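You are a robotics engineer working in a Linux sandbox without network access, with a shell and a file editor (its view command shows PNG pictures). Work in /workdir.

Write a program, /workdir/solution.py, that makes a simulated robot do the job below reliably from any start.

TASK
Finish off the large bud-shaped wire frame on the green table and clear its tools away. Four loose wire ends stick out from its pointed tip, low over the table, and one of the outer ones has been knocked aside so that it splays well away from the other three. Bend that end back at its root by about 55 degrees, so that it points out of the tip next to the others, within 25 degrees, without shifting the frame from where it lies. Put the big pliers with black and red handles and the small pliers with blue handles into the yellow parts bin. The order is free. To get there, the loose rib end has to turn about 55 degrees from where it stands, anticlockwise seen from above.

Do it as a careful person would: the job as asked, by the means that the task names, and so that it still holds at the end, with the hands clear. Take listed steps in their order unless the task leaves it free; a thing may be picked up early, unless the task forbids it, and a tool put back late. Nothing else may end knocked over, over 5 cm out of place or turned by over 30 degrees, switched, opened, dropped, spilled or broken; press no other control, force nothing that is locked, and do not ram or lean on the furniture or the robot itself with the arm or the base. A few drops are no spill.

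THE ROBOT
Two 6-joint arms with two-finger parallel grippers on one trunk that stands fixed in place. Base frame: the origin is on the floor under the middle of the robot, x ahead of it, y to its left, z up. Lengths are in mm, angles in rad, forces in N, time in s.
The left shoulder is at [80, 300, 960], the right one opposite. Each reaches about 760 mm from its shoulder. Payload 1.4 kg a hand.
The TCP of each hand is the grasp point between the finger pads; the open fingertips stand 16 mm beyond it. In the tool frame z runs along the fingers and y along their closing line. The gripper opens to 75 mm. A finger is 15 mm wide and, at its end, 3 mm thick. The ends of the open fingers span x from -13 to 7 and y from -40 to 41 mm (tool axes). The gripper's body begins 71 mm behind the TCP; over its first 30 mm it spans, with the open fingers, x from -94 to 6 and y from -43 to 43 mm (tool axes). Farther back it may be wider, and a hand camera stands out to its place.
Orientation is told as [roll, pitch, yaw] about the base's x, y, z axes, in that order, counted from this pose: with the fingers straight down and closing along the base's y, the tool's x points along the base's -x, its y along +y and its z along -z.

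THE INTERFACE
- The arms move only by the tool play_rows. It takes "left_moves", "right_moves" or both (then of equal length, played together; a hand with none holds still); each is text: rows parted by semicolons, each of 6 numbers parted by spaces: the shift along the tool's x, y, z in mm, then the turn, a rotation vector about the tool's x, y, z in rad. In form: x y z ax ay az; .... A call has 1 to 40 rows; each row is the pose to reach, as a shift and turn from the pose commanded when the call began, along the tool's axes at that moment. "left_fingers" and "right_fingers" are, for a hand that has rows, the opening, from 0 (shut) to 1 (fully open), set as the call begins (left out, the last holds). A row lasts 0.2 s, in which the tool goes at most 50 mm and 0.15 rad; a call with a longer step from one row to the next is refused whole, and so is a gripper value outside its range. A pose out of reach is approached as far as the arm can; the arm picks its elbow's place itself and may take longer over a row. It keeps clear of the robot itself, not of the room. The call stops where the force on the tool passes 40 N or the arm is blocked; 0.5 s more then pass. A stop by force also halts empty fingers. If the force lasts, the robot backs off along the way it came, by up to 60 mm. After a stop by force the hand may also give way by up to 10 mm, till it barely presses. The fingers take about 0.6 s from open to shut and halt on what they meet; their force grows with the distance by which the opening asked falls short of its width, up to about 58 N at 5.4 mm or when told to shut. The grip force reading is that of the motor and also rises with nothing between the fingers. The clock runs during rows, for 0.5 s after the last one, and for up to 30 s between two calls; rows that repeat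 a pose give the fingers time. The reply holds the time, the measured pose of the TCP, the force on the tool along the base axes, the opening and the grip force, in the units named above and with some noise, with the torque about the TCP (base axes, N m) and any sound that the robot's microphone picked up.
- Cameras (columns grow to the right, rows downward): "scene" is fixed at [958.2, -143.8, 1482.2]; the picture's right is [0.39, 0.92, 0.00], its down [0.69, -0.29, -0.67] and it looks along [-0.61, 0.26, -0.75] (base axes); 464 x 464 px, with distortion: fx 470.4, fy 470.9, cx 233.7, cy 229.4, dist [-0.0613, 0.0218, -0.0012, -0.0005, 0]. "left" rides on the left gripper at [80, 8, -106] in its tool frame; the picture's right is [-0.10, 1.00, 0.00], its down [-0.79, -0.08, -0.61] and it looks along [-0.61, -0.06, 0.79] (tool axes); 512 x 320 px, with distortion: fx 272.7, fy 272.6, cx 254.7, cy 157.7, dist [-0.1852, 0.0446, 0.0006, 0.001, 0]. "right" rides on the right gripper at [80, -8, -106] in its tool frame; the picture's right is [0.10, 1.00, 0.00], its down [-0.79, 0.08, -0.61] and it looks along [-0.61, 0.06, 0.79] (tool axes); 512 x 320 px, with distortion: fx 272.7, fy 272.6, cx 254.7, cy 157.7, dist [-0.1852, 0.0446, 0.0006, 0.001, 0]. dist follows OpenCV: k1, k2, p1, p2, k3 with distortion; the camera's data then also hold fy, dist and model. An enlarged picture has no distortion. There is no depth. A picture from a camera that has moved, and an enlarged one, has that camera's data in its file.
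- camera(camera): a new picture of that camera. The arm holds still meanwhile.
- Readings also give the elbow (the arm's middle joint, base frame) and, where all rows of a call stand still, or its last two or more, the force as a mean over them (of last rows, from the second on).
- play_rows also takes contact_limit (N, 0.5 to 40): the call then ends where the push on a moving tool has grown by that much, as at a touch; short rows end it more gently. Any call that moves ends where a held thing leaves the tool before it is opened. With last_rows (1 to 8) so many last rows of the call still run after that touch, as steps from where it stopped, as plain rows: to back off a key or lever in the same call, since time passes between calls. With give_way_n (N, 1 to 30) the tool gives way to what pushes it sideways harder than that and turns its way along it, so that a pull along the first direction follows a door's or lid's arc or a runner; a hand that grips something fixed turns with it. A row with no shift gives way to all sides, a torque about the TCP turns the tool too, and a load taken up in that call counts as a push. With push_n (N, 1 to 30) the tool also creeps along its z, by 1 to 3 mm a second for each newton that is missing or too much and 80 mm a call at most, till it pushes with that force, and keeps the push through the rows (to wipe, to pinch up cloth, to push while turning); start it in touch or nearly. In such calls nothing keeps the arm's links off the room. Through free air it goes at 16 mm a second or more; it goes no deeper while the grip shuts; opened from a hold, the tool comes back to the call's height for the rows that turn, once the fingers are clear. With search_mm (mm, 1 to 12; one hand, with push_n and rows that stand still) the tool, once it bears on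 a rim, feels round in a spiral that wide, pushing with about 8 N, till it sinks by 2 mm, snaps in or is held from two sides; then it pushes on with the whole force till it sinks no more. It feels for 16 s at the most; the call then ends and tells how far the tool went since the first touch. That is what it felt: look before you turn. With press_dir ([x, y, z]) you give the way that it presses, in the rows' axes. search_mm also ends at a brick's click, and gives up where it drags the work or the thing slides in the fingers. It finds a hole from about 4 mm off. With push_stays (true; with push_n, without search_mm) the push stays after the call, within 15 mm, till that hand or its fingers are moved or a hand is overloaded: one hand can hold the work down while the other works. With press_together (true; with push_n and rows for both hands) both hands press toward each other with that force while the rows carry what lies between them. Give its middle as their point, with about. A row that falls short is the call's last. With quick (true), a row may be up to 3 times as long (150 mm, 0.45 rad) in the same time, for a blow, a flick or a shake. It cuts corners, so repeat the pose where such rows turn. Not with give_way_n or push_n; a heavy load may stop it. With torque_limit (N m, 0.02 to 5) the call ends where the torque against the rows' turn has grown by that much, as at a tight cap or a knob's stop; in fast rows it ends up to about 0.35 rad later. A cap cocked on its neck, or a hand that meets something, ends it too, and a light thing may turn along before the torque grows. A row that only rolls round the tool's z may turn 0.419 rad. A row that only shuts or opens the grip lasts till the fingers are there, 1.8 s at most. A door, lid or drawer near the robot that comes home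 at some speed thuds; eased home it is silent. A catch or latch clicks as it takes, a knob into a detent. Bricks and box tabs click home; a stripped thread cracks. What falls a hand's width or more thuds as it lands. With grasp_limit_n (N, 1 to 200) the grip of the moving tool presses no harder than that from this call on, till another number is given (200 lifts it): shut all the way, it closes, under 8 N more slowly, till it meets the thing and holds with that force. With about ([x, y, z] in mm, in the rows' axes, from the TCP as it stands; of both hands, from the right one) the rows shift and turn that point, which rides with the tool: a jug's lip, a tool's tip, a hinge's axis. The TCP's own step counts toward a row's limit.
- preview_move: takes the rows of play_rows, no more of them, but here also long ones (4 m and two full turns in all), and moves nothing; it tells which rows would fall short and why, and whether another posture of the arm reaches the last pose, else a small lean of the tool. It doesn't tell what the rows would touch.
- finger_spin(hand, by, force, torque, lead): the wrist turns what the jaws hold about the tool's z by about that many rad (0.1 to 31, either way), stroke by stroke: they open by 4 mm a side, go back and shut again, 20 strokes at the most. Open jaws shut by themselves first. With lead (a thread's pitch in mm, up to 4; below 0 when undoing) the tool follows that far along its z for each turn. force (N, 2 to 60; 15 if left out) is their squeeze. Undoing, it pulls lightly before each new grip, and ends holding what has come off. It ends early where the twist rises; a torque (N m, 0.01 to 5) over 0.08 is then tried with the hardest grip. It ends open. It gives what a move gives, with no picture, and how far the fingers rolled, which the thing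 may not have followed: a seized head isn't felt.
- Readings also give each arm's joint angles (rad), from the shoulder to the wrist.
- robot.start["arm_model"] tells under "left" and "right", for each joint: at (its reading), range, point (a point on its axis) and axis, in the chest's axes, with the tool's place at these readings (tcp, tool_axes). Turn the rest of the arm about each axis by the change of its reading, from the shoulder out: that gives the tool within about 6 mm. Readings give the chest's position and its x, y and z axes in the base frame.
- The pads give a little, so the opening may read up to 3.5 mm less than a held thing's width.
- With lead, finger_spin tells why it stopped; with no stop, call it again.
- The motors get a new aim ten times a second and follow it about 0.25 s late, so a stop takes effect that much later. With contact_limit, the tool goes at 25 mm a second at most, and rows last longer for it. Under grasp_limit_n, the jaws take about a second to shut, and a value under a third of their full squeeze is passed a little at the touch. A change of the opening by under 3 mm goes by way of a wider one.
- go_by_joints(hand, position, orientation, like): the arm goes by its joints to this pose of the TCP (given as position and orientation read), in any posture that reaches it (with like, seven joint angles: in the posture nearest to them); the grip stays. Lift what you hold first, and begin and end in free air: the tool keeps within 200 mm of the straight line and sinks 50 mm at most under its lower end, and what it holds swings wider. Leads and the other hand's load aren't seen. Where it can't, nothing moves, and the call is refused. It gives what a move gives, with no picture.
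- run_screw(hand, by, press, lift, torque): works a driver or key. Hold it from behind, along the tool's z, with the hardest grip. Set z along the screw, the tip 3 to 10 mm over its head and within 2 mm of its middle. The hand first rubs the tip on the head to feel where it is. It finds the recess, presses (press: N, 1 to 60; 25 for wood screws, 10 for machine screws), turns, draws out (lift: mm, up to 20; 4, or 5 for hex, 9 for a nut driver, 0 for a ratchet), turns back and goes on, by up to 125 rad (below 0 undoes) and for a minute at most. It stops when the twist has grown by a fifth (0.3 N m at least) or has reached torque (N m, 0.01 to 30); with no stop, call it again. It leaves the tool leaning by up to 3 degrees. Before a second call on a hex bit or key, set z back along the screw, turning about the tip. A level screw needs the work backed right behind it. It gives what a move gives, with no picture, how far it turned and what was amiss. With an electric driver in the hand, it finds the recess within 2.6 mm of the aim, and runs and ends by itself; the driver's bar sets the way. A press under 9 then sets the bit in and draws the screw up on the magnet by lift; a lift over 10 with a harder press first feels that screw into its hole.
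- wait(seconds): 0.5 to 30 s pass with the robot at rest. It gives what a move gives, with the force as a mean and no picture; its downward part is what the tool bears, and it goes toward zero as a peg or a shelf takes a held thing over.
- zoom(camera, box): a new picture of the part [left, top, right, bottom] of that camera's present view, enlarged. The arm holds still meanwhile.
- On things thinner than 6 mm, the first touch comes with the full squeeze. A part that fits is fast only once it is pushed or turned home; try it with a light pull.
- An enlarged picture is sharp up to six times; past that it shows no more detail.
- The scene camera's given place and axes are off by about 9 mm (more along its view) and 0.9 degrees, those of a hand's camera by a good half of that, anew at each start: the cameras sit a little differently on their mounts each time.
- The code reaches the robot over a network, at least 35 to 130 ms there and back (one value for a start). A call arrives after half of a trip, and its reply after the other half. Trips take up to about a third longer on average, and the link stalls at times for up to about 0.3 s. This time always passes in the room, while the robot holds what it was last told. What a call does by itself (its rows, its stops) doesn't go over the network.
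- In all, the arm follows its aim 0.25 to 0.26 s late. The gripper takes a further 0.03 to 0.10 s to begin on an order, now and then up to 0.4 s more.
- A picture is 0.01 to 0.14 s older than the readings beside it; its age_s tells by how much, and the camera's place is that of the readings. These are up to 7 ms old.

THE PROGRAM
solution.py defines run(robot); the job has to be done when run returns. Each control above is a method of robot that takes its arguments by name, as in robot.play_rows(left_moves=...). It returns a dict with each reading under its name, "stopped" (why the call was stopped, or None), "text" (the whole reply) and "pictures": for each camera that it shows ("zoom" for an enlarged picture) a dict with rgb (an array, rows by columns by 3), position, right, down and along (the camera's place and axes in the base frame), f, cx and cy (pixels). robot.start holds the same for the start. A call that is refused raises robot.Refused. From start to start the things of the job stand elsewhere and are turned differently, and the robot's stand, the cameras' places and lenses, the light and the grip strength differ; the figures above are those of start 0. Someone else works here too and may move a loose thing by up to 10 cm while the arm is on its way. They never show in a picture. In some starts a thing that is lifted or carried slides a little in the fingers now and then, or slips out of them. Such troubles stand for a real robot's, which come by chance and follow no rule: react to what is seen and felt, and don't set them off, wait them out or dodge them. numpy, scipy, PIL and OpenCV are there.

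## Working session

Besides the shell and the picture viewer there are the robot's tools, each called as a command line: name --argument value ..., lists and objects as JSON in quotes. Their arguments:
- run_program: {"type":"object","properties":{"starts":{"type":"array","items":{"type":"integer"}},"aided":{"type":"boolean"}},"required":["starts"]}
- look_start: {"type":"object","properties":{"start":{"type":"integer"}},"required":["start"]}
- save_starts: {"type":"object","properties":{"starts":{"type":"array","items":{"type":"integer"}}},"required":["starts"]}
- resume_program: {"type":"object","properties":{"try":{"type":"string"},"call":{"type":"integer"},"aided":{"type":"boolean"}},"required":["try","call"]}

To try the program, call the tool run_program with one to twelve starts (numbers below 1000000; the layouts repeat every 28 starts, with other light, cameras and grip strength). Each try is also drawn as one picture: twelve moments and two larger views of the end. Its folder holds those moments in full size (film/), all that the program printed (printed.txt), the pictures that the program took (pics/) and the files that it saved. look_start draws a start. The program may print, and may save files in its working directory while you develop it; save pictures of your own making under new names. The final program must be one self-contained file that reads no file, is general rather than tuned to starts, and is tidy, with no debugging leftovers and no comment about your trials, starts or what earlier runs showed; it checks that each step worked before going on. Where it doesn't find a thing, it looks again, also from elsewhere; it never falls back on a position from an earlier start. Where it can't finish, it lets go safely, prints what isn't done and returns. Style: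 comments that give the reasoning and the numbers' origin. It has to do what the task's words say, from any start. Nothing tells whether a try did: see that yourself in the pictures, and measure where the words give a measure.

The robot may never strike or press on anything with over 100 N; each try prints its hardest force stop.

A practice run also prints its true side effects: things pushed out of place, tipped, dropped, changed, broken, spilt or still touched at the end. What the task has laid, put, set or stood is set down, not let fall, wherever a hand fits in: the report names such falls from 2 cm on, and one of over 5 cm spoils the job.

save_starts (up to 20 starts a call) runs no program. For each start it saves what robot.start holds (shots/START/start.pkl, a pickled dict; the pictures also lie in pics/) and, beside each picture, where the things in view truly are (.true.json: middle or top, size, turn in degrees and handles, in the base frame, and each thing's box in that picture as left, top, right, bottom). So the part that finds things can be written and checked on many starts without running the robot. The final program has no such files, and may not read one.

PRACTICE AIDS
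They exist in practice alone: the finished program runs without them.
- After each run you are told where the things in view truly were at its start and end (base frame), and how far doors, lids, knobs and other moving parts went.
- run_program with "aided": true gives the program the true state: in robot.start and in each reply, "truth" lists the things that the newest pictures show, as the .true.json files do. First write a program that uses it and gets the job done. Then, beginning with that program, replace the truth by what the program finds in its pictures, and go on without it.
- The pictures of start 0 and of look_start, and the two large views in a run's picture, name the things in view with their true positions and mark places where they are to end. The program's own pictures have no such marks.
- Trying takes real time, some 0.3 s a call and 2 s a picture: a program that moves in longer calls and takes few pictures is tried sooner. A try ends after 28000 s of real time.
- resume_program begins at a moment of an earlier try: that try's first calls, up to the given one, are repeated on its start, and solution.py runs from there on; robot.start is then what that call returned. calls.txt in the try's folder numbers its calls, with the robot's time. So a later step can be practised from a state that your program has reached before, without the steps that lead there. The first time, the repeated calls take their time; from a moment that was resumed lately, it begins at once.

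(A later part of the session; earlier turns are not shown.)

```bash
cd /workdir; wc -l dev/src/*.py solution.py; cut -c1-330 runs/023_start0/printed.txt | head -48; ls runs/023_start0/pics | tr '\n' ' '
```

```text
   158 dev/src/a_base.py
    63 dev/src/b_model.py
   121 dev/src/c_frame.py
   138 dev/src/d_arm.py
    98 dev/src/e_room.py
   221 dev/src/f_move.py
   207 dev/src/g_see.py
   209 dev/src/g_things.py
   242 dev/src/h_bend.py
   142 dev/src/i_plan.py
   232 dev/src/j_stow.py
    97 dev/src/k_run.py
  1947 solution.py
  3875 total
scene share 0.38
bin 0.057 0.087 mandrel 0.522 mandrel 0.040 
survey [682.  87.] [([397.0, -136.0], 180), ([494.0, 474.0], 36), ([402.0, 214.0], -74), ([435.0, 374.0], -163)]
reg 0.36 [-2, 1, 1, 12, -3, -5] fingers [ 9.1  2.1 -4.6] 0.78
reg 0.40 [0, 0, 0, 1, 7, 0] reg 0.38 [2, 0, -1, -4, 1, -3] fingers [-1.3  0.5  2.5] 0.79
reg 0.40 [0, 0, 0, -1, 3, -1] bin 0.098 0.174 see 1.94 [-6. -4.  0.] mandrel 0.049 
plans [(np.float64(3.8), 'l', False), (np.float64(1021.0), 'r', False)]
reg 0.28 [0, 0, 0, -2, -7, 2] see 1.69 [ 9. -6. -9.] see 1.70 [-2.  2.  6.]   low 4.0 [-2.7  3.   7.3] None  low 4.8 [-3.2  1.1  9. ] None  low 1.2 [-5.8  3.3 12.3] None
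pick gone 9.958156962537714 {'comb': (385, 214, 728, -71, 0), 'smal': (426, 388, 727, -159, 0), 'part': (395, -140, 782, -180, 0)}
see 1.81 [ 1.  1. -3.] 
plans [(np.float64(4.8), 'l', False), (np.float64(1017.0), 'r', False)]
reg 0.30 [1, -1, -2, 2, 15, 6] see 1.73 [-1. -0. -1.] see 1.71 [-2.  7.  4.]   low 7.1 [-0.1  0.2  1.9] None  low 6.7 [-3.5 -0.5  1.3] None  low 6.7 [-0.1 -0.3  1.3] None  low 4.6 [-1.8  1.6  6.5] None  low 0.5 [-7.7  2.1 13.4] None
pick gone 25.5525661526151 {'comb': (384, 214, 728, -71, 0), 'smal': (426, 388, 727, -159, 0), 'part': (395, -140, 782, -180, 0)}
width 53.4 58.0
in hand 1.52 [-0.8 -0.8  0.9  4.5  0.3 -2. ] 53.4 {'comb': (380, 218, 766, -70, 2), 'smal': (426, 388, 727, -159, 0), 'part': (395, -140, 782, -180, 0)}
placing 0.1 [-3.  4. 14.]
in hand 1.45 [ 0.2  3.4 -0.8  0.1 -1.3 -0.3] 53.4 {'comb': (374, -101, 869, -90, 3), 'smal': (426, 388, 727, -159, 0), 'part': (395, -140, 782, -180, 0)}
bin 0.004 0.045 hover [-3.4  0.2  1.9 20.3 -2.   2. ] believed [ 16.5 -25.3 150.2]
placing 0.1 [-3.  4. 14.]
in hand 1.42 [ 1.1 -1.1 -0.3  1.3 -0.5 -0.1] 53.8 {'comb': (393, -105, 875, -88, 1), 'smal': (426, 388, 727, -159, 0), 'part': (395, -140, 782, -180, 0)}
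bin 0.025 0.087 hover [ 1.1  1.  -1.4 -0.7  1.8  2. ] believed [ -4.2 -18.9 153.7]
  d [-1  0  1]  d [-1  0  1]  d [ 1 -1  5]  d [1 0 4]  d [-3  3  0]  d [-2  4  2]  low 10.8 [ 0.5 -0.9 -0.6] None  low 12.5 [-2.7  2.5 -1. ] None  low 13.2 [-1.9  0.5 -0.8] None  low 1.0 [-4.3  3.8  4.1] None
above the floor [ 1.4 -4.5 -3.7] {'comb': (395, -132, 733, -90, 1), 'smal': (426, 388, 727, -159, 0), 'part': (395, -136, 782, -180, 0)}
see 0.94 [  4. -14. -17.] see 1.76 [-12.  17.  -9.] see 1.91 [  1.   1. -13.] mandrel 0.029 
plans [(np.float64(1.3), 'l', False), (np.float64(1061.4), 'r', False)]
reg 0.29 [0, 0, -4, 16, 29, 0] see 1.49 [ 21. -62.  12.] see 1.50 [ 1. -0. -1.] 
plans [(np.float64(0.7), 'l', False), (np.float64(1061.4), 'r', False)]
reg 0.27 [3, 1, -2, -2, 1, 0] see 1.80 [ 2. -3.  1.] mandrel 0.017 see 1.82 [-1. -1.  1.]   low 7.1 [ 0.8 -0.1  1.8] None  low 7.1 [-0.3  0.4  1.7] None  low 6.9 [-0.4  0.   2.1] None  low 8.7 [-3.4  0.8  1.6] None  low 1.0 [-0.6 -0.3  6.5] None
pick gone 30.809879532028617 {'comb': (395, -131, 732, -90, 0), 'smal': (446, 309, 727, -118, 0), 'part': (395, -136, 782, -180, 0)}
width 40.2 57.6
in hand 1.47 [ 2.3  3.9 -0.3 -4.1 -0.3 -2.3] 40.2 {'comb': (395, -131, 732, -90, 0), 'smal': (442, 310, 767, -119, 1), 'part': (395, -136, 782, -180, 0)}
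placing 0.6 [-31.  -7.  15.]
in hand 1.64 [-2.   1.3  0.5 -3.2  0.5 -6.5] 40.2 {'comb': (395, -131, 732, -90, 0), 'smal': (445, -106, 877, 88, 20), 'part': (395, -136, 782, -180, 0)}
bin 0.001 0.002 hover [  1.5   1.8  -0.6 -15.6   7.    5.4] believed [-47.3 -26.5 149.9]
  d [ 2 -2  3]  d [0 0 5]  d [-2  3  2]  d [-2  2  2]  d [-1  3 -3]  d [ 0 -2  8]  low 14.2 [-4.2  4.9  0.5] None  low 2.8 [-4.4  6.8  2.2] None
above the floor [-1.1  0.2 11.2] {'comb': (395, -132, 733, -90, 2), 'smal': (428, -123, 754, 87, 18), 'part': (395, -136, 782, -180, 0)}
see 0.85 [ 23.  -2. -22.] see 0.97 [ 14.  12. -32.] see 0.35 [258.  72. -18.] see 0.34 [181. 420. -18.] see 0.80 [ 16.  11. -32.] see 0.26 [355. 646. -20.] see 0.60 [-15.  20. -18.] Trouble: the blue pliers can't be found.
scene share 0.37
bin 0.065 0.088 mandrel 0.558 mandrel 0.025 
survey [688.  88.] [([397.0, -132.0], 179), ([493.0, 472.0], 33), ([389.0, -124.0], -89), ([425.0, -125.0], 85)]
reg 0.41 [-1, 1, 2, 11, -4, -5] reg 0.41 [0, 0, 0, 0, 7, 0] reg 0.38 [2, -1, -2, -8, 0, 1] reg 0.40 [0, 0, 0, 3, -1, -3] bin 0.032 0.122 see 0.93 [ 18.  12. -32.] see 0.69 [-15. -47. -23.] see 0.45 [ 14. -11. -20.] see 0.37 [186. 395. -18.] see 0.90 [ 19.  12. -30.] see 0.34 [ 95. 491. -18.] see 0.59 [ 15.  16. -31.] Trouble: th
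scene share 0.37
bin 0.062 0.083 mandrel 0.547 mandrel 0.028 
survey [688.  88.] [([400.0, -130.0], -180), ([492.0, 474.0], 39), ([392.0, -122.0], -88), ([425.0, -125.0], 85)]
bin 0.032 0.105 see 0.83 [ 19.   7. -32.] see 0.68 [-17. -43. -18.] see 0.59 [-13. -52. -19.] see 0.34 [114. 433. -18.] see 0.76 [ 16.  13. -27.] see 0.35 [161. 448. -18.] see 0.95 [ 18.  23. -32.] Trouble: the blue pliers can't be found.
scene share 0.37
bin 0.060 0.079 mandrel 0.539 mandrel 0.035 
survey [688.  88.] [([401.0, -130.0], 180), ([490.0, 476.0], 33), ([393.0, -122.0], -89), ([425.0, -125.0], 85)]
000_left.json 000_left.png 000_right.json 000_right.png 000_scene.json 000_scene.png 001_scene.json 001_scene.png 002_zoom.json 002_zoom.png 005_zoom.json 005_zoom.png 007_zoom.json 007_zoom.png 009_zoom.json 009_zoom.png 012_zoom.json 012_zoom.png 016_zoom.json 016_zoom.png 018_zoom.json 018_zoom.png 020_zoom.json 020_zoom.png 023_zoom.json 023_zoom.png 028_right.json 028_right.png 032_left.json 032_left.png 038_zoom.json 038_zoom.png 040_left.json 040_left.png 043_left.json 043_left.png 054_left.json 054_left.png 056_left.json 056_left.png 060_zoom.json 060_zoom.png 062_left.json 062_left.png 065_left.json 065_left.png 074_left.json 074_left.png 078_left.json 078_left.png 079_left.json 079_left.png 086_left.json 086_left.png 087_left.json 087_left.png 089_left.json 089_left.png 090_left.json 090_left.png 104_left.json 104_left.png 109_left.json 109_left.png 111_right.json 111_right.png 117_left.json 117_left.png 122_zoom.json 122_zoom.png 124_left.json 124_left.png 127_left.json 127_left.png 130_zoom.json 130_zoom.png 131_left.json 131_left.png 134_left.json 134_left.png 142_left.json 142_left.png 146_left.json 146_left.png 147_left.json 147_left.png 153_left.json 153_left.png 154_left.json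 154_left.png 169_left.json 169_left.png 173_left.json 173_left.png 177_right.json 177_right.png 183_left.json 183_left.png 187_left.json 187_left.png 190_right.json 190_right.png 194_left.json 194_left.png 197_right.json 197_right.png 199_scene.json 199_scene.png 200_zoom.json 200_zoom.png 202_zoom.json 202_zoom.png 204_zoom.json 204_zoom.png 208_zoom.json 208_zoom.png 210_zoom.json 210_zoom.png 213_right.json 213_right.png 217_right.json 217_right.png 219_right.json 219_right.png 222_left.json 222_left.png 225_left.json 225_left.png 229_right.json 229_right.png 232_left.json 232_left.png 235_right.json 235_right.png 237_scene.json 237_scene.png 238_zoom.json 238_zoom.png 240_right.json 240_right.png 243_right.json 243_right.png 246_right.json 246_right.png 249_left.json 249_left.png 252_left.json 252_left.png 255_right.json 255_right.png 259_left.json 259_left.png 262_right.json 262_right.png 264_scene.json 264_scene.png 265_zoom.json 265_zoom.png 267_right.json 267_right.png 270_right.json 270_right.png 272_right.json 272_right.png 276_left.json 276_left.png 279_left.json 279_left.png 282_right.json 282_right.png 285_left.json 285_left.png 288_right.json 288_right.png 
```

View /workdir/runs/023_start0/film.png

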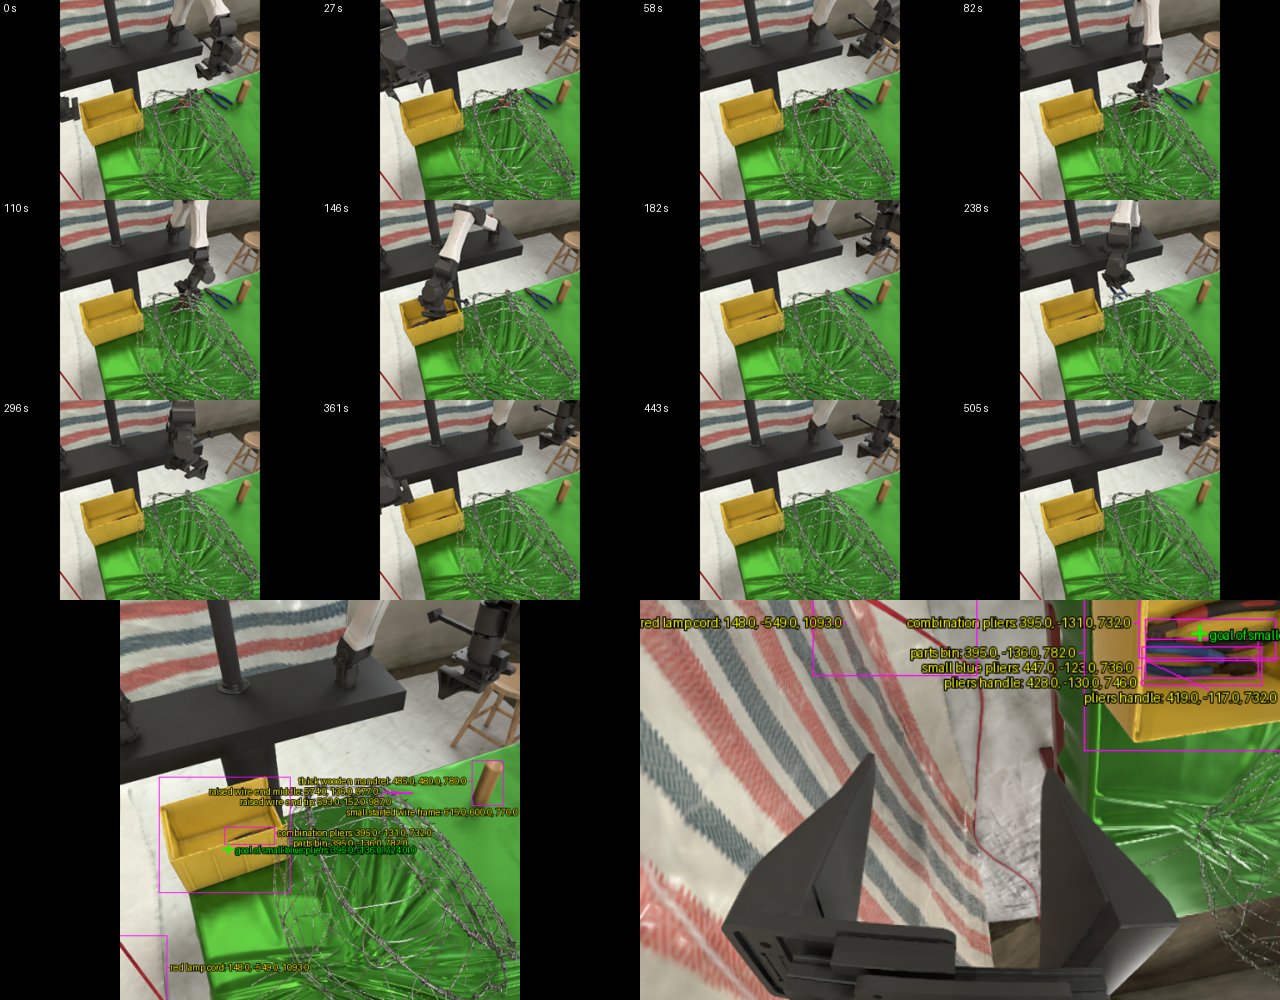

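```bash
cd /workdir; ls dev dev/src; wc -l dev/src/*.py; cat dev/build.sh dev/x10.py dev/xlib.py; cat dev/src/a_base.py dev/src/b_model.py dev/src/c_frame.py
```

```text
dev:
P1.npy
P2.npy
P3.npy
P4.npy
P5.npy
Pall.npy
build.sh
cands.pkl
e1.py
e2.py
e3.py
errfit.py
fake.py
h_bend_old.py
handshape.py
lib0.py
lines.pkl
load.py
mont.py
montage.py
reach.py
rec1.py
rec10.py
rec11.py
rec12.py
rec13.py
rec2.py
rec3.py
rec4.py
rec5.py
rec6.py
rec7.py
rec8.py
rec9.py
src
src_old
t.py
t_bend.py
t_bend2.py
t_bend3.py
t_bend4.py
t_bend5.py
t_bin.py
t_bn.py
t_bn2.py
t_ctl.py
t_f.py
t_f2.py
t_fb.py
t_fb2.py
t_fg.py
t_fg2.py
t_fi.py
t_fp.py
t_fr.py
t_fr2.py
t_fr3.py
t_fr4.py
t_kin.py
t_lay.py
t_lim.py
t_log.py
t_o.py
t_ov.py
t_pin.py
t_pl.py
t_plan.py
t_pp.py
t_pt.py
t_scene.py
t_sf.py
t_sh.py
t_tab.py
t_v.py
tab.py
tab2.py
tab3.py
tips1.py
v1.py
votes.npz
wm.py
x1.py
x10.py
x2.py
x3.py
x4.py
x5.py
x6.py
x7.py
x8.py
x9.py
xlib.py

dev/src:
a_base.py
b_model.py
c_frame.py
d_arm.py
e_room.py
f_move.py
g_see.py
g_things.py
h_bend.py
i_plan.py
j_stow.py
k_run.py
  158 dev/src/a_base.py
   63 dev/src/b_model.py
  121 dev/src/c_frame.py
  138 dev/src/d_arm.py
   98 dev/src/e_room.py
  221 dev/src/f_move.py
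  207 dev/src/g_see.py
  209 dev/src/g_things.py
  242 dev/src/h_bend.py
  142 dev/src/i_plan.py
  232 dev/src/j_stow.py
   97 dev/src/k_run.py
 1928 total
#!/bin/bash
cd /workdir/dev; cat src/*.py $1 > ../solution.py; python3 -m py_compile ../solution.py && wc -l ../solution.py
STEPS=slice(0,2)


np.set_printoptions(suppress=True,precision=1,linewidth=200)
AIDED=[False]
def state(robot):
    if 'truth' not in robot.start: return ''
    out={}; T={}
    for t in robot.camera(camera=CAM[0]).get('truth',[]):
        T[t['name']]=t
        if 'loose' in t['name'] and abs(t['now'])>1.5: out[t['name'][14:]]=(round(55-t['now'],1),*map(int,t['pivot'])) if t['name']=='loose rib end' else t['now']
    for n in('combination pliers','small blue pliers','parts bin'):
        if n in T: t=T[n]; out[n[:4]]=(*map(int,t['centre']),int(t['yaw']),int(t['tilt']))
    return out
CAM=['left']
_play=Arm.play
def _p(self,*a,**o):
    CAM[0]=self.name; return _play(self,*a,**o)
Arm.play=_p
import cv2
import numpy as np
from scipy import ndimage
from scipy.linalg import block_diag
from scipy.optimize import least_squares, minimize
from scipy.sparse.csgraph import dijkstra
from scipy.spatial import ConvexHull, cKDTree
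from scipy.spatial.transform import Rotation

TABLE = 720.0  # height of the table's top; lengths are in mm, in the base frame
X, Y, Z = np.eye(3)
DICE = np.random.default_rng(0)


class Trouble(Exception):
    """A step that could not be done."""


# ---------------------------------------------------------------- geometry

def rot(vector):
    matrices = Rotation.from_rotvec(np.reshape(vector, (-1, 3))).as_matrix()
    return matrices.reshape(*np.shape(vector), 3)


def rotvec(matrix):
    return Rotation.from_matrix(matrix.reshape(-1, 3, 3)).as_rotvec().reshape(matrix.shape[:-1])


def turn(axis, angle):
    return rot(np.multiply.outer(angle, axis))


def unit(v):
    return v / np.linalg.norm(v, axis=-1, keepdims=True)


def dot(a, b):
    return (a * b).sum(-1)


def pose(place, axes=np.eye(3)):
    """4 x 4 poses from places and axes; either may be an array of many."""
    place, axes = np.asarray(place, float), np.asarray(axes, float)
    T = np.zeros(np.broadcast_shapes(place.shape[:-1], axes.shape[:-2]) + (4, 4))
    T[..., :3, :3], T[..., :3, 3], T[..., 3, 3] = axes, place, 1
    return T


def lying(x, y, yaw, z=TABLE):
    return pose(np.stack(np.broadcast_arrays(x, y, z), -1), turn(Z, yaw))


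def heading(T):
    return np.arctan2(T[..., 1, 0], T[..., 0, 0])


def carry(T, points):
    """Points given in the axes of T, in the base frame."""
    return points @ np.swapaxes(T[..., :3, :3], -1, -2) + T[..., None, :3, 3]


def nudged(T, twist):
    """T turned about its own origin by twist[:3] and shifted by twist[3:] (base axes)."""
    return pose(T[..., :3, 3] + twist[..., 3:], rot(twist[..., :3]) @ T[..., :3, :3])


def twist_between(A, B):
    """The twist that nudges A onto B."""
    spin = rotvec(B[..., :3, :3] @ np.swapaxes(A[..., :3, :3], -1, -2))
    return np.concatenate([spin, B[..., :3, 3] - A[..., :3, 3]], -1)


def apart(A, B):
    return np.linalg.norm((A - B)[..., :3, 3], axis=-1)


def along_line(corners, step):
    """Evenly spaced points on a polyline."""
    corners = np.asarray(corners, float)
    length = np.r_[0, np.cumsum(np.linalg.norm(np.diff(corners, axis=0), axis=1))]
    at = np.linspace(0, length[-1], int(np.ceil(length[-1] / step)) + 1)
    return np.stack([np.interp(at, length, column) for column in corners.T], 1)


def grid(*axes):
    return np.stack(np.meshgrid(*axes, indexing="ij"), -1).reshape(-1, len(axes))


def search(cost, low, high, count=3000, rounds=6):
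    """The cheapest row between low and high, and its cost: random trials, then ever smaller
    changes to the best ones. cost takes many rows at once."""
    low, high = np.array([low, high], float)
    trials = DICE.uniform(low, high, (count, len(low)))
    for k in range(rounds + 1):
        costs = cost(trials)
        order = np.argsort(costs)[:20]
        kept = trials[order]
        changes = DICE.normal(0, 0.08 * 0.7 ** k, (15, *kept.shape)) * (high - low)
        trials = np.clip(np.vstack([kept, *(kept + changes)]), low, high)
    return kept[0], costs[order[0]]


# ---------------------------------------------------------------- pictures

class View:
    """A picture as a pinhole camera; pose has the axes right, down and along."""

    def __init__(self, picture):
        self.rgb, self.f = picture["rgb"], picture["f"]
        self.centre = np.array([picture["cx"], picture["cy"]])
        axes = np.array([picture[k] for k in ("right", "down", "along")], float).T
        self.pose = pose(picture["position"], rot(rotvec(axes)))
        self.valid = np.ones(self.rgb.shape[:2], bool)
        if "dist" in picture:
            self.straighten(picture)

    def straighten(self, picture):
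        """Take the lens' distortion out. Half as many pixels again keep thin wires sharp,
        and a canvas a fifth wider keeps the edges, which move outwards."""
        def matrix(fx, fy):
            return np.array([[fx, 0, self.centre[0]], [0, fy, self.centre[1]], [0, 0, 1]])
        lens = matrix(self.f, picture["fy"])
        size = (np.array(self.rgb.shape[1::-1]) * 1.8).astype(int)
        self.f, self.centre = 1.5 * self.f, size / 2
        maps = cv2.initUndistortRectifyMap(lens, np.asarray(picture["dist"], float), None,
                                           matrix(self.f, self.f), size, cv2.CV_32FC1)
        self.valid = cv2.remap(self.valid.astype(np.uint8), *maps, cv2.INTER_NEAREST) > 0
        self.rgb = cv2.remap(self.rgb, *maps, cv2.INTER_CUBIC, borderMode=cv2.BORDER_REPLICATE)

    def project(self, points, camera=None):
        """Pixels and depths of points, for the view's own pose or a trial one."""
        camera = self.pose if camera is None else camera
        local = (points - camera[:3, 3]) @ camera[:3, :3]
        depth = local[..., 2]
        return local[..., :2] * (self.f / np.maximum(depth, 1))[..., None] + self.centre, depth

    def rays(self, pixels):
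        """Directions through pixels, in the camera's axes, with a depth of 1."""
        flat = (np.asarray(pixels, float) - self.centre) / self.f
        return np.concatenate([flat, np.ones(flat.shape[:-1] + (1,))], -1)

    def on_plane(self, pixels, z):
        rays = self.rays(pixels) @ self.pose[:3, :3].T
        return self.pose[:3, 3] + rays * (z - self.pose[2, 3]) / np.minimum(rays[..., 2:], -1e-3)


def sample(image, pixels):
    """Values of an image at pixels, 0 outside it."""
    return ndimage.map_coordinates(image, np.moveaxis(pixels, -1, 0)[::-1], np.float32, order=1)


def disc(size):
    return cv2.getStructuringElement(cv2.MORPH_ELLIPSE, (size, size))


def blur(image, sigma):
    return cv2.GaussianBlur(image.astype(np.float32), (0, 0), sigma)
RIBS = """
-206,6,185 -197,-30,162 -187,-44,150 -178,-60,141 -173,-69,131 -168,-74,124 -163,-78,118
-153,-86,111 -136,-97,102 -119,-104,93 -64,-127,57; -67,-99,31 -81,-89,33 -106,-65,37 -131,-42,43
-153,-18,51 -183,17,65 -191,31,72 -198,62,83 -201,72,90 -205,88,106; -13,-138,26 -57,-117,40
-105,-86,55 -126,-70,62 -159,-39,74 -167,-29,80 -181,-13,92 -193,3,101 -198,19,109 -206,54,129;
-184,23,68 -172,43,50 -158,62,34 -148,73,25 -131,87,13 -115,95,3; -106,121,6 -121,120,14
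-150,121,37 -161,120,48 -169,116,56 -181,105,66 -190,90,74 -200,58,94 -206,40,116; -10,-131,20
-34,-103,19 -64,-72,14 -92,-37,13 -118,-6,17 -126,5,20 -148,43,25 -157,63,30 -161,73,33 -170,98,48
-172,118,60; -156,84,207 -129,84,208 -100,86,212 -62,84,211 -31,84,214 -15,81,212 4,77,212
29,74,216 49,73,215 66,70,213 101,70,209 124,65,206 143,62,202; -174,-105,181 -172,-108,179
-164,-113,170 -147,-121,151 -126,-134,128 -110,-142,114 -96,-144,103 -40,-151,64 -13,-154,42;
53,180,0 53,139,2 52,105,1; -190,119,96 -181,121,101 -161,127,121 -144,132,133 -134,135,139
-122,138,143; -126,143,137 -149,137,118 -162,134,105 -175,130,88; -92,149,140 -80,150,139
-60,150,141 -48,146,143 -19,141,153 1,136,158 22,131,157 44,129,159 58,130,158 82,130,154
96,129,153 102,128,153 130,122,150 169,110,148; -126,116,173 -108,115,176 -82,117,183 -68,116,184
-40,111,183 -14,112,186 -2,112,185 26,110,179 56,112,178 78,111,175 99,109,173 121,108,172
153,101,166; -53,121,176 -60,112,185 -72,95,197 -78,80,214 -83,65,225 -94,40,239; -17,-185,150
-6,-187,150 28,-190,143 41,-190,142 57,-186,136 68,-180,129 80,-172,123; -108,139,149 -88,138,152
-72,137,159 -56,133,165 -42,129,168 -25,125,170 3,125,169 32,120,169 46,118,170 76,112,174;
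-97,107,1 -99,119,5 -103,128,10 -108,140,18 -111,159,27 -111,165,32; -160,-87,125 -155,-98,132
-146,-118,142 -134,-135,151 -125,-145,159; 90,-129,48 115,-116,60 151,-96,71 168,-82,87 177,-74,92
184,-65,100; -148,72,222 -111,68,222 -81,68,227 -44,67,226 -20,66,227 -3,66,225 19,64,223 61,62,224
78,59,222 121,48,222 138,44,217; 45,-154,34 74,-151,51 98,-146,64 146,-128,96 158,-123,106;
-125,-80,70 -107,-124,99 -94,-145,114 -87,-152,118 -78,-159,120 -56,-170,123 -47,-173,126;
-146,99,191 -116,98,197 -101,96,197 -90,95,199 -64,92,208 -49,91,209 -14,85,205 8,88,204 55,89,195
90,92,194 106,90,190 125,85,190 138,80,192 155,70,193; -141,152,62 -137,153,64 -122,159,73
-104,166,88 -92,168,101 -80,166,115; -170,-98,233 -156,-116,213 -140,-136,181 -128,-144,166
-119,-148,157 -98,-149,136 -75,-153,112 -52,-155,90; -192,-17,224 -177,10,226 -167,26,227
-156,47,229; -191,115,103 -182,113,116 -162,115,143 -146,117,162 -139,116,169; -48,149,141
-18,151,139 0,151,139 68,143,137 110,138,134; -118,27,8 -123,27,13 -142,21,26 -151,13,37 -159,4,45
-161,-7,53 -161,-28,66 -160,-48,82 -161,-52,87; -74,132,2 -62,138,1 -39,146,2 -20,150,2 -2,152,2
80,144,2 103,140,2; -169,-43,248 -171,-25,243 -168,-5,238 -159,14,236 -143,42,236; 88,-142,54
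83,-137,45 81,-133,40 81,-129,37 84,-117,28; -30,-185,190 1,-189,203 11,-190,205 28,-191,204
50,-191,197 72,-186,188 91,-177,179 109,-167,164 128,-157,141; -31,-168,94 -47,-158,82 -53,-153,78
-57,-145,75; 75,180,17 78,180,20 90,177,42 100,171,64 107,168,79 114,162,92; -30,168,117
-14,165,121 0,166,121 14,166,120 43,164,113 65,161,117 96,155,116 110,153,117 118,151,118;
-165,136,67 -121,163,43 -112,169,36; -61,-80,17 -63,-87,22 -65,-97,28 -63,-116,44; 54,159,114
56,149,127 70,130,150 71,122,158 70,115,170; -100,-110,273 -98,-124,263 -94,-141,251 -91,-151,240
-87,-162,224 -77,-171,202 -64,-178,180 -52,-181,159 -44,-179,141; 47,-141,23 61,-130,26 72,-121,26;
-32,136,152 -31,129,163 -32,111,183 -33,100,193 -36,77,210 -37,69,219 -41,60,227 -51,46,238;
-36,-183,192 -47,-169,228 -47,-165,239 -47,-157,252 -49,-153,257 -58,-130,277 -59,-121,284;
-14,-170,78 -12,-169,76 -4,-168,58 1,-167,52; 45,-180,101 51,-177,97 68,-164,78 82,-154,68
88,-147,63; -7,-175,104 -13,-180,124 -20,-184,144 -29,-185,170; 160,137,104 161,140,100 156,147,83
145,156,55 138,163,38; -114,51,234 -104,49,235 -79,45,241 -52,45,243 -33,42,241 -20,42,241
-3,42,243 12,43,243 24,42,240 41,38,237 75,37,238 101,30,234 116,27,234; 29,174,97 64,170,99
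115,162,98 134,156,101 144,151,101 154,145,98; 85,-170,136 98,-173,160 104,-172,169 108,-170,179
112,-164,191 115,-149,209 122,-138,225; 97,-103,29 121,-85,35; 38,-162,49 55,-168,76 65,-170,92
74,-169,109; -205,24,133 -206,19,137 -202,-3,158 -199,-23,178 -195,-43,204; 28,174,102 28,167,111
28,162,115 28,156,122 26,145,134 27,133,152 25,124,166 21,113,175 18,101,188 16,92,195; 38,-181,99
40,-184,106 45,-186,125 56,-187,160 60,-188,180 63,-188,192 66,-186,204 69,-182,216 69,-177,227
70,-163,248 67,-150,261 64,-138,270 63,-129,276; 102,70,203 101,56,215 96,35,231 96,25,236
97,20,240; 81,-161,75 101,-159,95 116,-158,115 127,-155,125; 14,84,205 13,81,209 4,59,226 -2,42,237
-7,25,254; -19,-170,91 -29,-175,108 -38,-177,127; -59,-102,292 -61,-70,287 -63,-37,281; 3,-187,210
4,-187,219 4,-184,229 4,-179,239 4,-173,247 -1,-153,273 -5,-126,288; -44,-164,247 -34,-167,246
-8,-179,233 6,-183,227 24,-185,225 42,-185,224 61,-182,224 75,-176,223 105,-160,213 123,-150,202;
118,93,168 126,81,187 128,67,201 127,51,214 121,27,230; -74,43,243 -66,40,243 -32,31,251 -1,21,254
18,17,256 32,12,260; -21,175,104 13,170,103 43,164,105; 60,79,198 60,66,214 58,53,227 54,39,235
51,19,245 52,9,252; -74,-132,268 -45,-140,274 -8,-146,275; 153,95,170 143,72,189 142,61,198
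140,48,212 139,41,218; 118,-58,256 118,-40,255 115,-19,255 111,-6,254 108,3,252; 154,21,221
160,10,220 168,-3,217 179,-23,205 183,-31,203; 159,-61,232 153,-52,234 134,-13,242 126,0,244
118,11,241; 27,-150,273 52,-148,269 65,-144,266 86,-133,263 100,-123,256; 134,-65,246 135,-47,246
133,-33,248 130,-22,250 122,-9,252 110,4,250
"""


def wire_points(lines, step=2.5):
    """Points along wires, and the wires' directions there."""
    points = [along_line(line, step) for line in lines]
    return np.vstack(points), np.vstack([unit(np.gradient(p, axis=0)) for p in points])


NEAT_ENDS = [[(7, -166, 39), (6, -188, 38), (1, -225, 34), (1, -263, 30)],
             [(19, -163, 44), (22, -187, 48), (33, -230, 54), (39, -272, 60)],
             [(34, -162, 40), (42, -178, 42), (54, -211, 41), (68, -241, 39)]]
THICK_HOOP = [(-196, 116, 97), (-208, 66, 142), (-201, 5, 199)]
STUB = [(-201, 5, 199), (-219, 5, 185)]
ROOT = np.array([-6.0, -155.0, 36.0])
TIP = ROOT + [-25, -25, 15]  # the middle of the splayed end's way
SPLAYED_END = np.array([ROOT, (-21, -158, 43), (-46, -170, 56), (-72, -176, 68)])
HINGE, DROOP = unit(np.array([[0.45, -0.11, 0.89], [-0.3, 0.92, 0.27]]))
RIB_LINES = [[[float(n) for n in corner.split(",")] for corner in line.split()]
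             for line in RIBS.split(";")]
WIRE, WIRE_WAY = wire_points(RIB_LINES + NEAT_ENDS)


def end_corners(shapes):
    """The splayed end in the frame's axes. A shape is its turn about the root, its droop at
    the first kink and its curl at the second."""
    shapes = np.asarray(shapes, float)
    corners = np.tile(SPLAYED_END, shapes.shape[:-1] + (1, 1))
    for k, axis in (2, HINGE), (1, DROOP), (0, HINGE):
        spin = np.swapaxes(turn(axis, shapes[..., k]), -1, -2)
        corners[..., k:, :] = SPLAYED_END[k] + (corners[..., k:, :] - SPLAYED_END[k]) @ spin
    return corners


class Wires:
    """The thin grey lines that a view shows against the green cloth."""

    def __init__(self, view, distance):
        self.view = view
        width = max(2.0, 2.0 * view.f / distance)  # the wire is about 2 mm thick
        image = blur(view.rgb, max(0.6, width / 4))
        around = disc(int(2 * width + 2) | 1)
        red, blue = ((image[..., k] + 4) / (image[..., 1] + 4) for k in (0, 2))
        # A wire is greyer than the cloth beside it. So is a highlight on a crease, but that
        # only adds white light, whereas a wire also takes green light away.
        grey = (red + blue) / 2
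        cloth = cv2.morphologyEx(grey, cv2.MORPH_OPEN, around)
        greyer = (grey - cloth) / np.maximum(1 - cloth, 0.15)
        light = (image / 255) ** 2.2
        green = np.maximum(light[..., 1] - (light[..., 0] + light[..., 2]) / 2, 0)
        filled = cv2.morphologyEx(green, cv2.MORPH_CLOSE, around)
        hiding = (filled - green) / (filled + 0.002) * np.clip((0.97 - light[..., 1]) / 0.2, 0, 1)
        self.on_cloth = view.valid & (blur(image[..., 1] - image[..., 0], 3) > 12)
        for share in (red, blue):
            self.on_cloth &= cv2.morphologyEx(share, cv2.MORPH_OPEN, around) < 0.88
        self.strength = np.clip(np.minimum(greyer, hiding), 0, 1) * self.on_cloth
        self.trace(max(1.2, width / 3))

    def trace(self, sigma):
        """For every pixel, the nearest point on a wire's middle line and the normal there."""
        level = np.sqrt(self.strength).astype(np.float32)
        smooth, xx, yy, xy = (ndimage.gaussian_filter(level, sigma, order=order)
                              for order in ((0, 0), (0, 2), (2, 0), (1, 1)))
        sharpness = (np.hypot((xx - yy) / 2, xy) - (xx + yy) / 2) * sigma ** 2
        angle = np.arctan2(-2 * xy, yy - xx) / 2
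        normal = np.dstack([np.cos(angle), np.sin(angle)])
        pixel = np.dstack(np.indices(level.shape, np.float32)[::-1])
        ahead, behind = (cv2.remap(smooth, pixel + s * normal, None, cv2.INTER_LINEAR)
                         for s in (1, -1))
        crest = (sharpness > 0.04) & (smooth >= ahead) & (smooth >= behind)
        offset = np.clip((ahead - behind) / (2 * (2 * smooth - ahead - behind) + 1e-6), -0.5, 0.5)
        self.gap, nearest = ndimage.distance_transform_edt(~crest, return_indices=True)
        self.crest = (pixel + offset[..., None] * normal)[tuple(nearest)]
        self.normal = normal[tuple(nearest)]

    def contrast(self, sigma):
        """Positive on wires, and zero on average, so that a thicket scores nothing."""
        level = np.clip(2.5 * self.strength, 0, 1)
        return blur(level, sigma) - blur(level, 3 * sigma + 2)

    def match(self, points, ways, camera, slack):
        """Pair model points with seen wires. A seen wire and the camera span a plane; returns
        which points lie over the cloth, how well each fits (0 to 1, for a slack in mm), the
        planes' normals and the points' distances from them."""
        pixels, depth = self.view.project(points, camera)
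        rounded = np.round(pixels).astype(int)
        inside = np.clip(rounded, 0, np.array(self.gap.shape[::-1]) - 1)
        at = inside[:, 1], inside[:, 0]
        seen = (inside == rounded).all(1) & self.on_cloth[at] & (depth > 30)
        across = self.normal[at]
        level = dot(across, self.view.rays(self.crest[at])[:, :2])
        normal = unit(np.c_[across, -level]) @ camera[:3, :3].T
        miss = dot(points - camera[:3, 3], normal)
        apart = np.maximum(np.abs(miss), (self.gap[at] - 0.7) * depth / self.view.f)
        fit = seen * np.exp(-(apart / slack) ** 2 / 2 - (dot(normal, ways) / 0.15) ** 2 / 2)
        return seen, fit, normal, miss

    def align(self, points, ways, camera):
        """Move the camera till the model lies on the seen wires (iterated closest points).
        Returns the share that fits, the camera, and the information on the camera's twist."""
        # Ten points along a wire count as one measurement, as their errors go together.
        damping = np.diag([0.05 ** -2] * 3 + [12.0 ** -2] * 3)
        for slack in [4] * 4 + [2.5] * 5 + [1.5] * 4 + [1] * 4:
            seen, fit, normal, miss = self.match(points, ways, camera, slack)
            lever = np.c_[np.cross(points - camera[:3, 3], normal), normal]
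            information = lever.T @ (lever * fit[:, None]) / 10
            camera = nudged(camera, np.linalg.solve(information + damping,
                                                    lever.T @ (fit * miss) / 10))
        return fit.sum() / (seen.sum() + 100), camera, information

    def slide(self, points, camera, reach, contrast):
        """The camera, panned by up to reach (rad) to where the points meet most wire."""
        span = int(reach * self.view.f)
        padded = np.pad(contrast, 2 * span)
        pixels = np.round(self.view.project(points, camera)[0]).astype(int) + span
        total = np.zeros((2 * span + 1, 2 * span + 1), np.float32)
        for u, v in pixels[((pixels >= 0) & (pixels + 2 * span < padded.shape[::-1])).all(1)]:
            total += padded[v:v + 2 * span + 1, u:u + 2 * span + 1]
        shift = np.array(np.unravel_index(total.argmax(), total.shape)[::-1]) - span
        middle = np.median(pixels, 0) - span
        pan = np.cross(*unit(self.view.rays([middle + shift, middle])))
        return nudged(camera, np.r_[camera[:3, :3] @ pan, 0, 0, 0])
```

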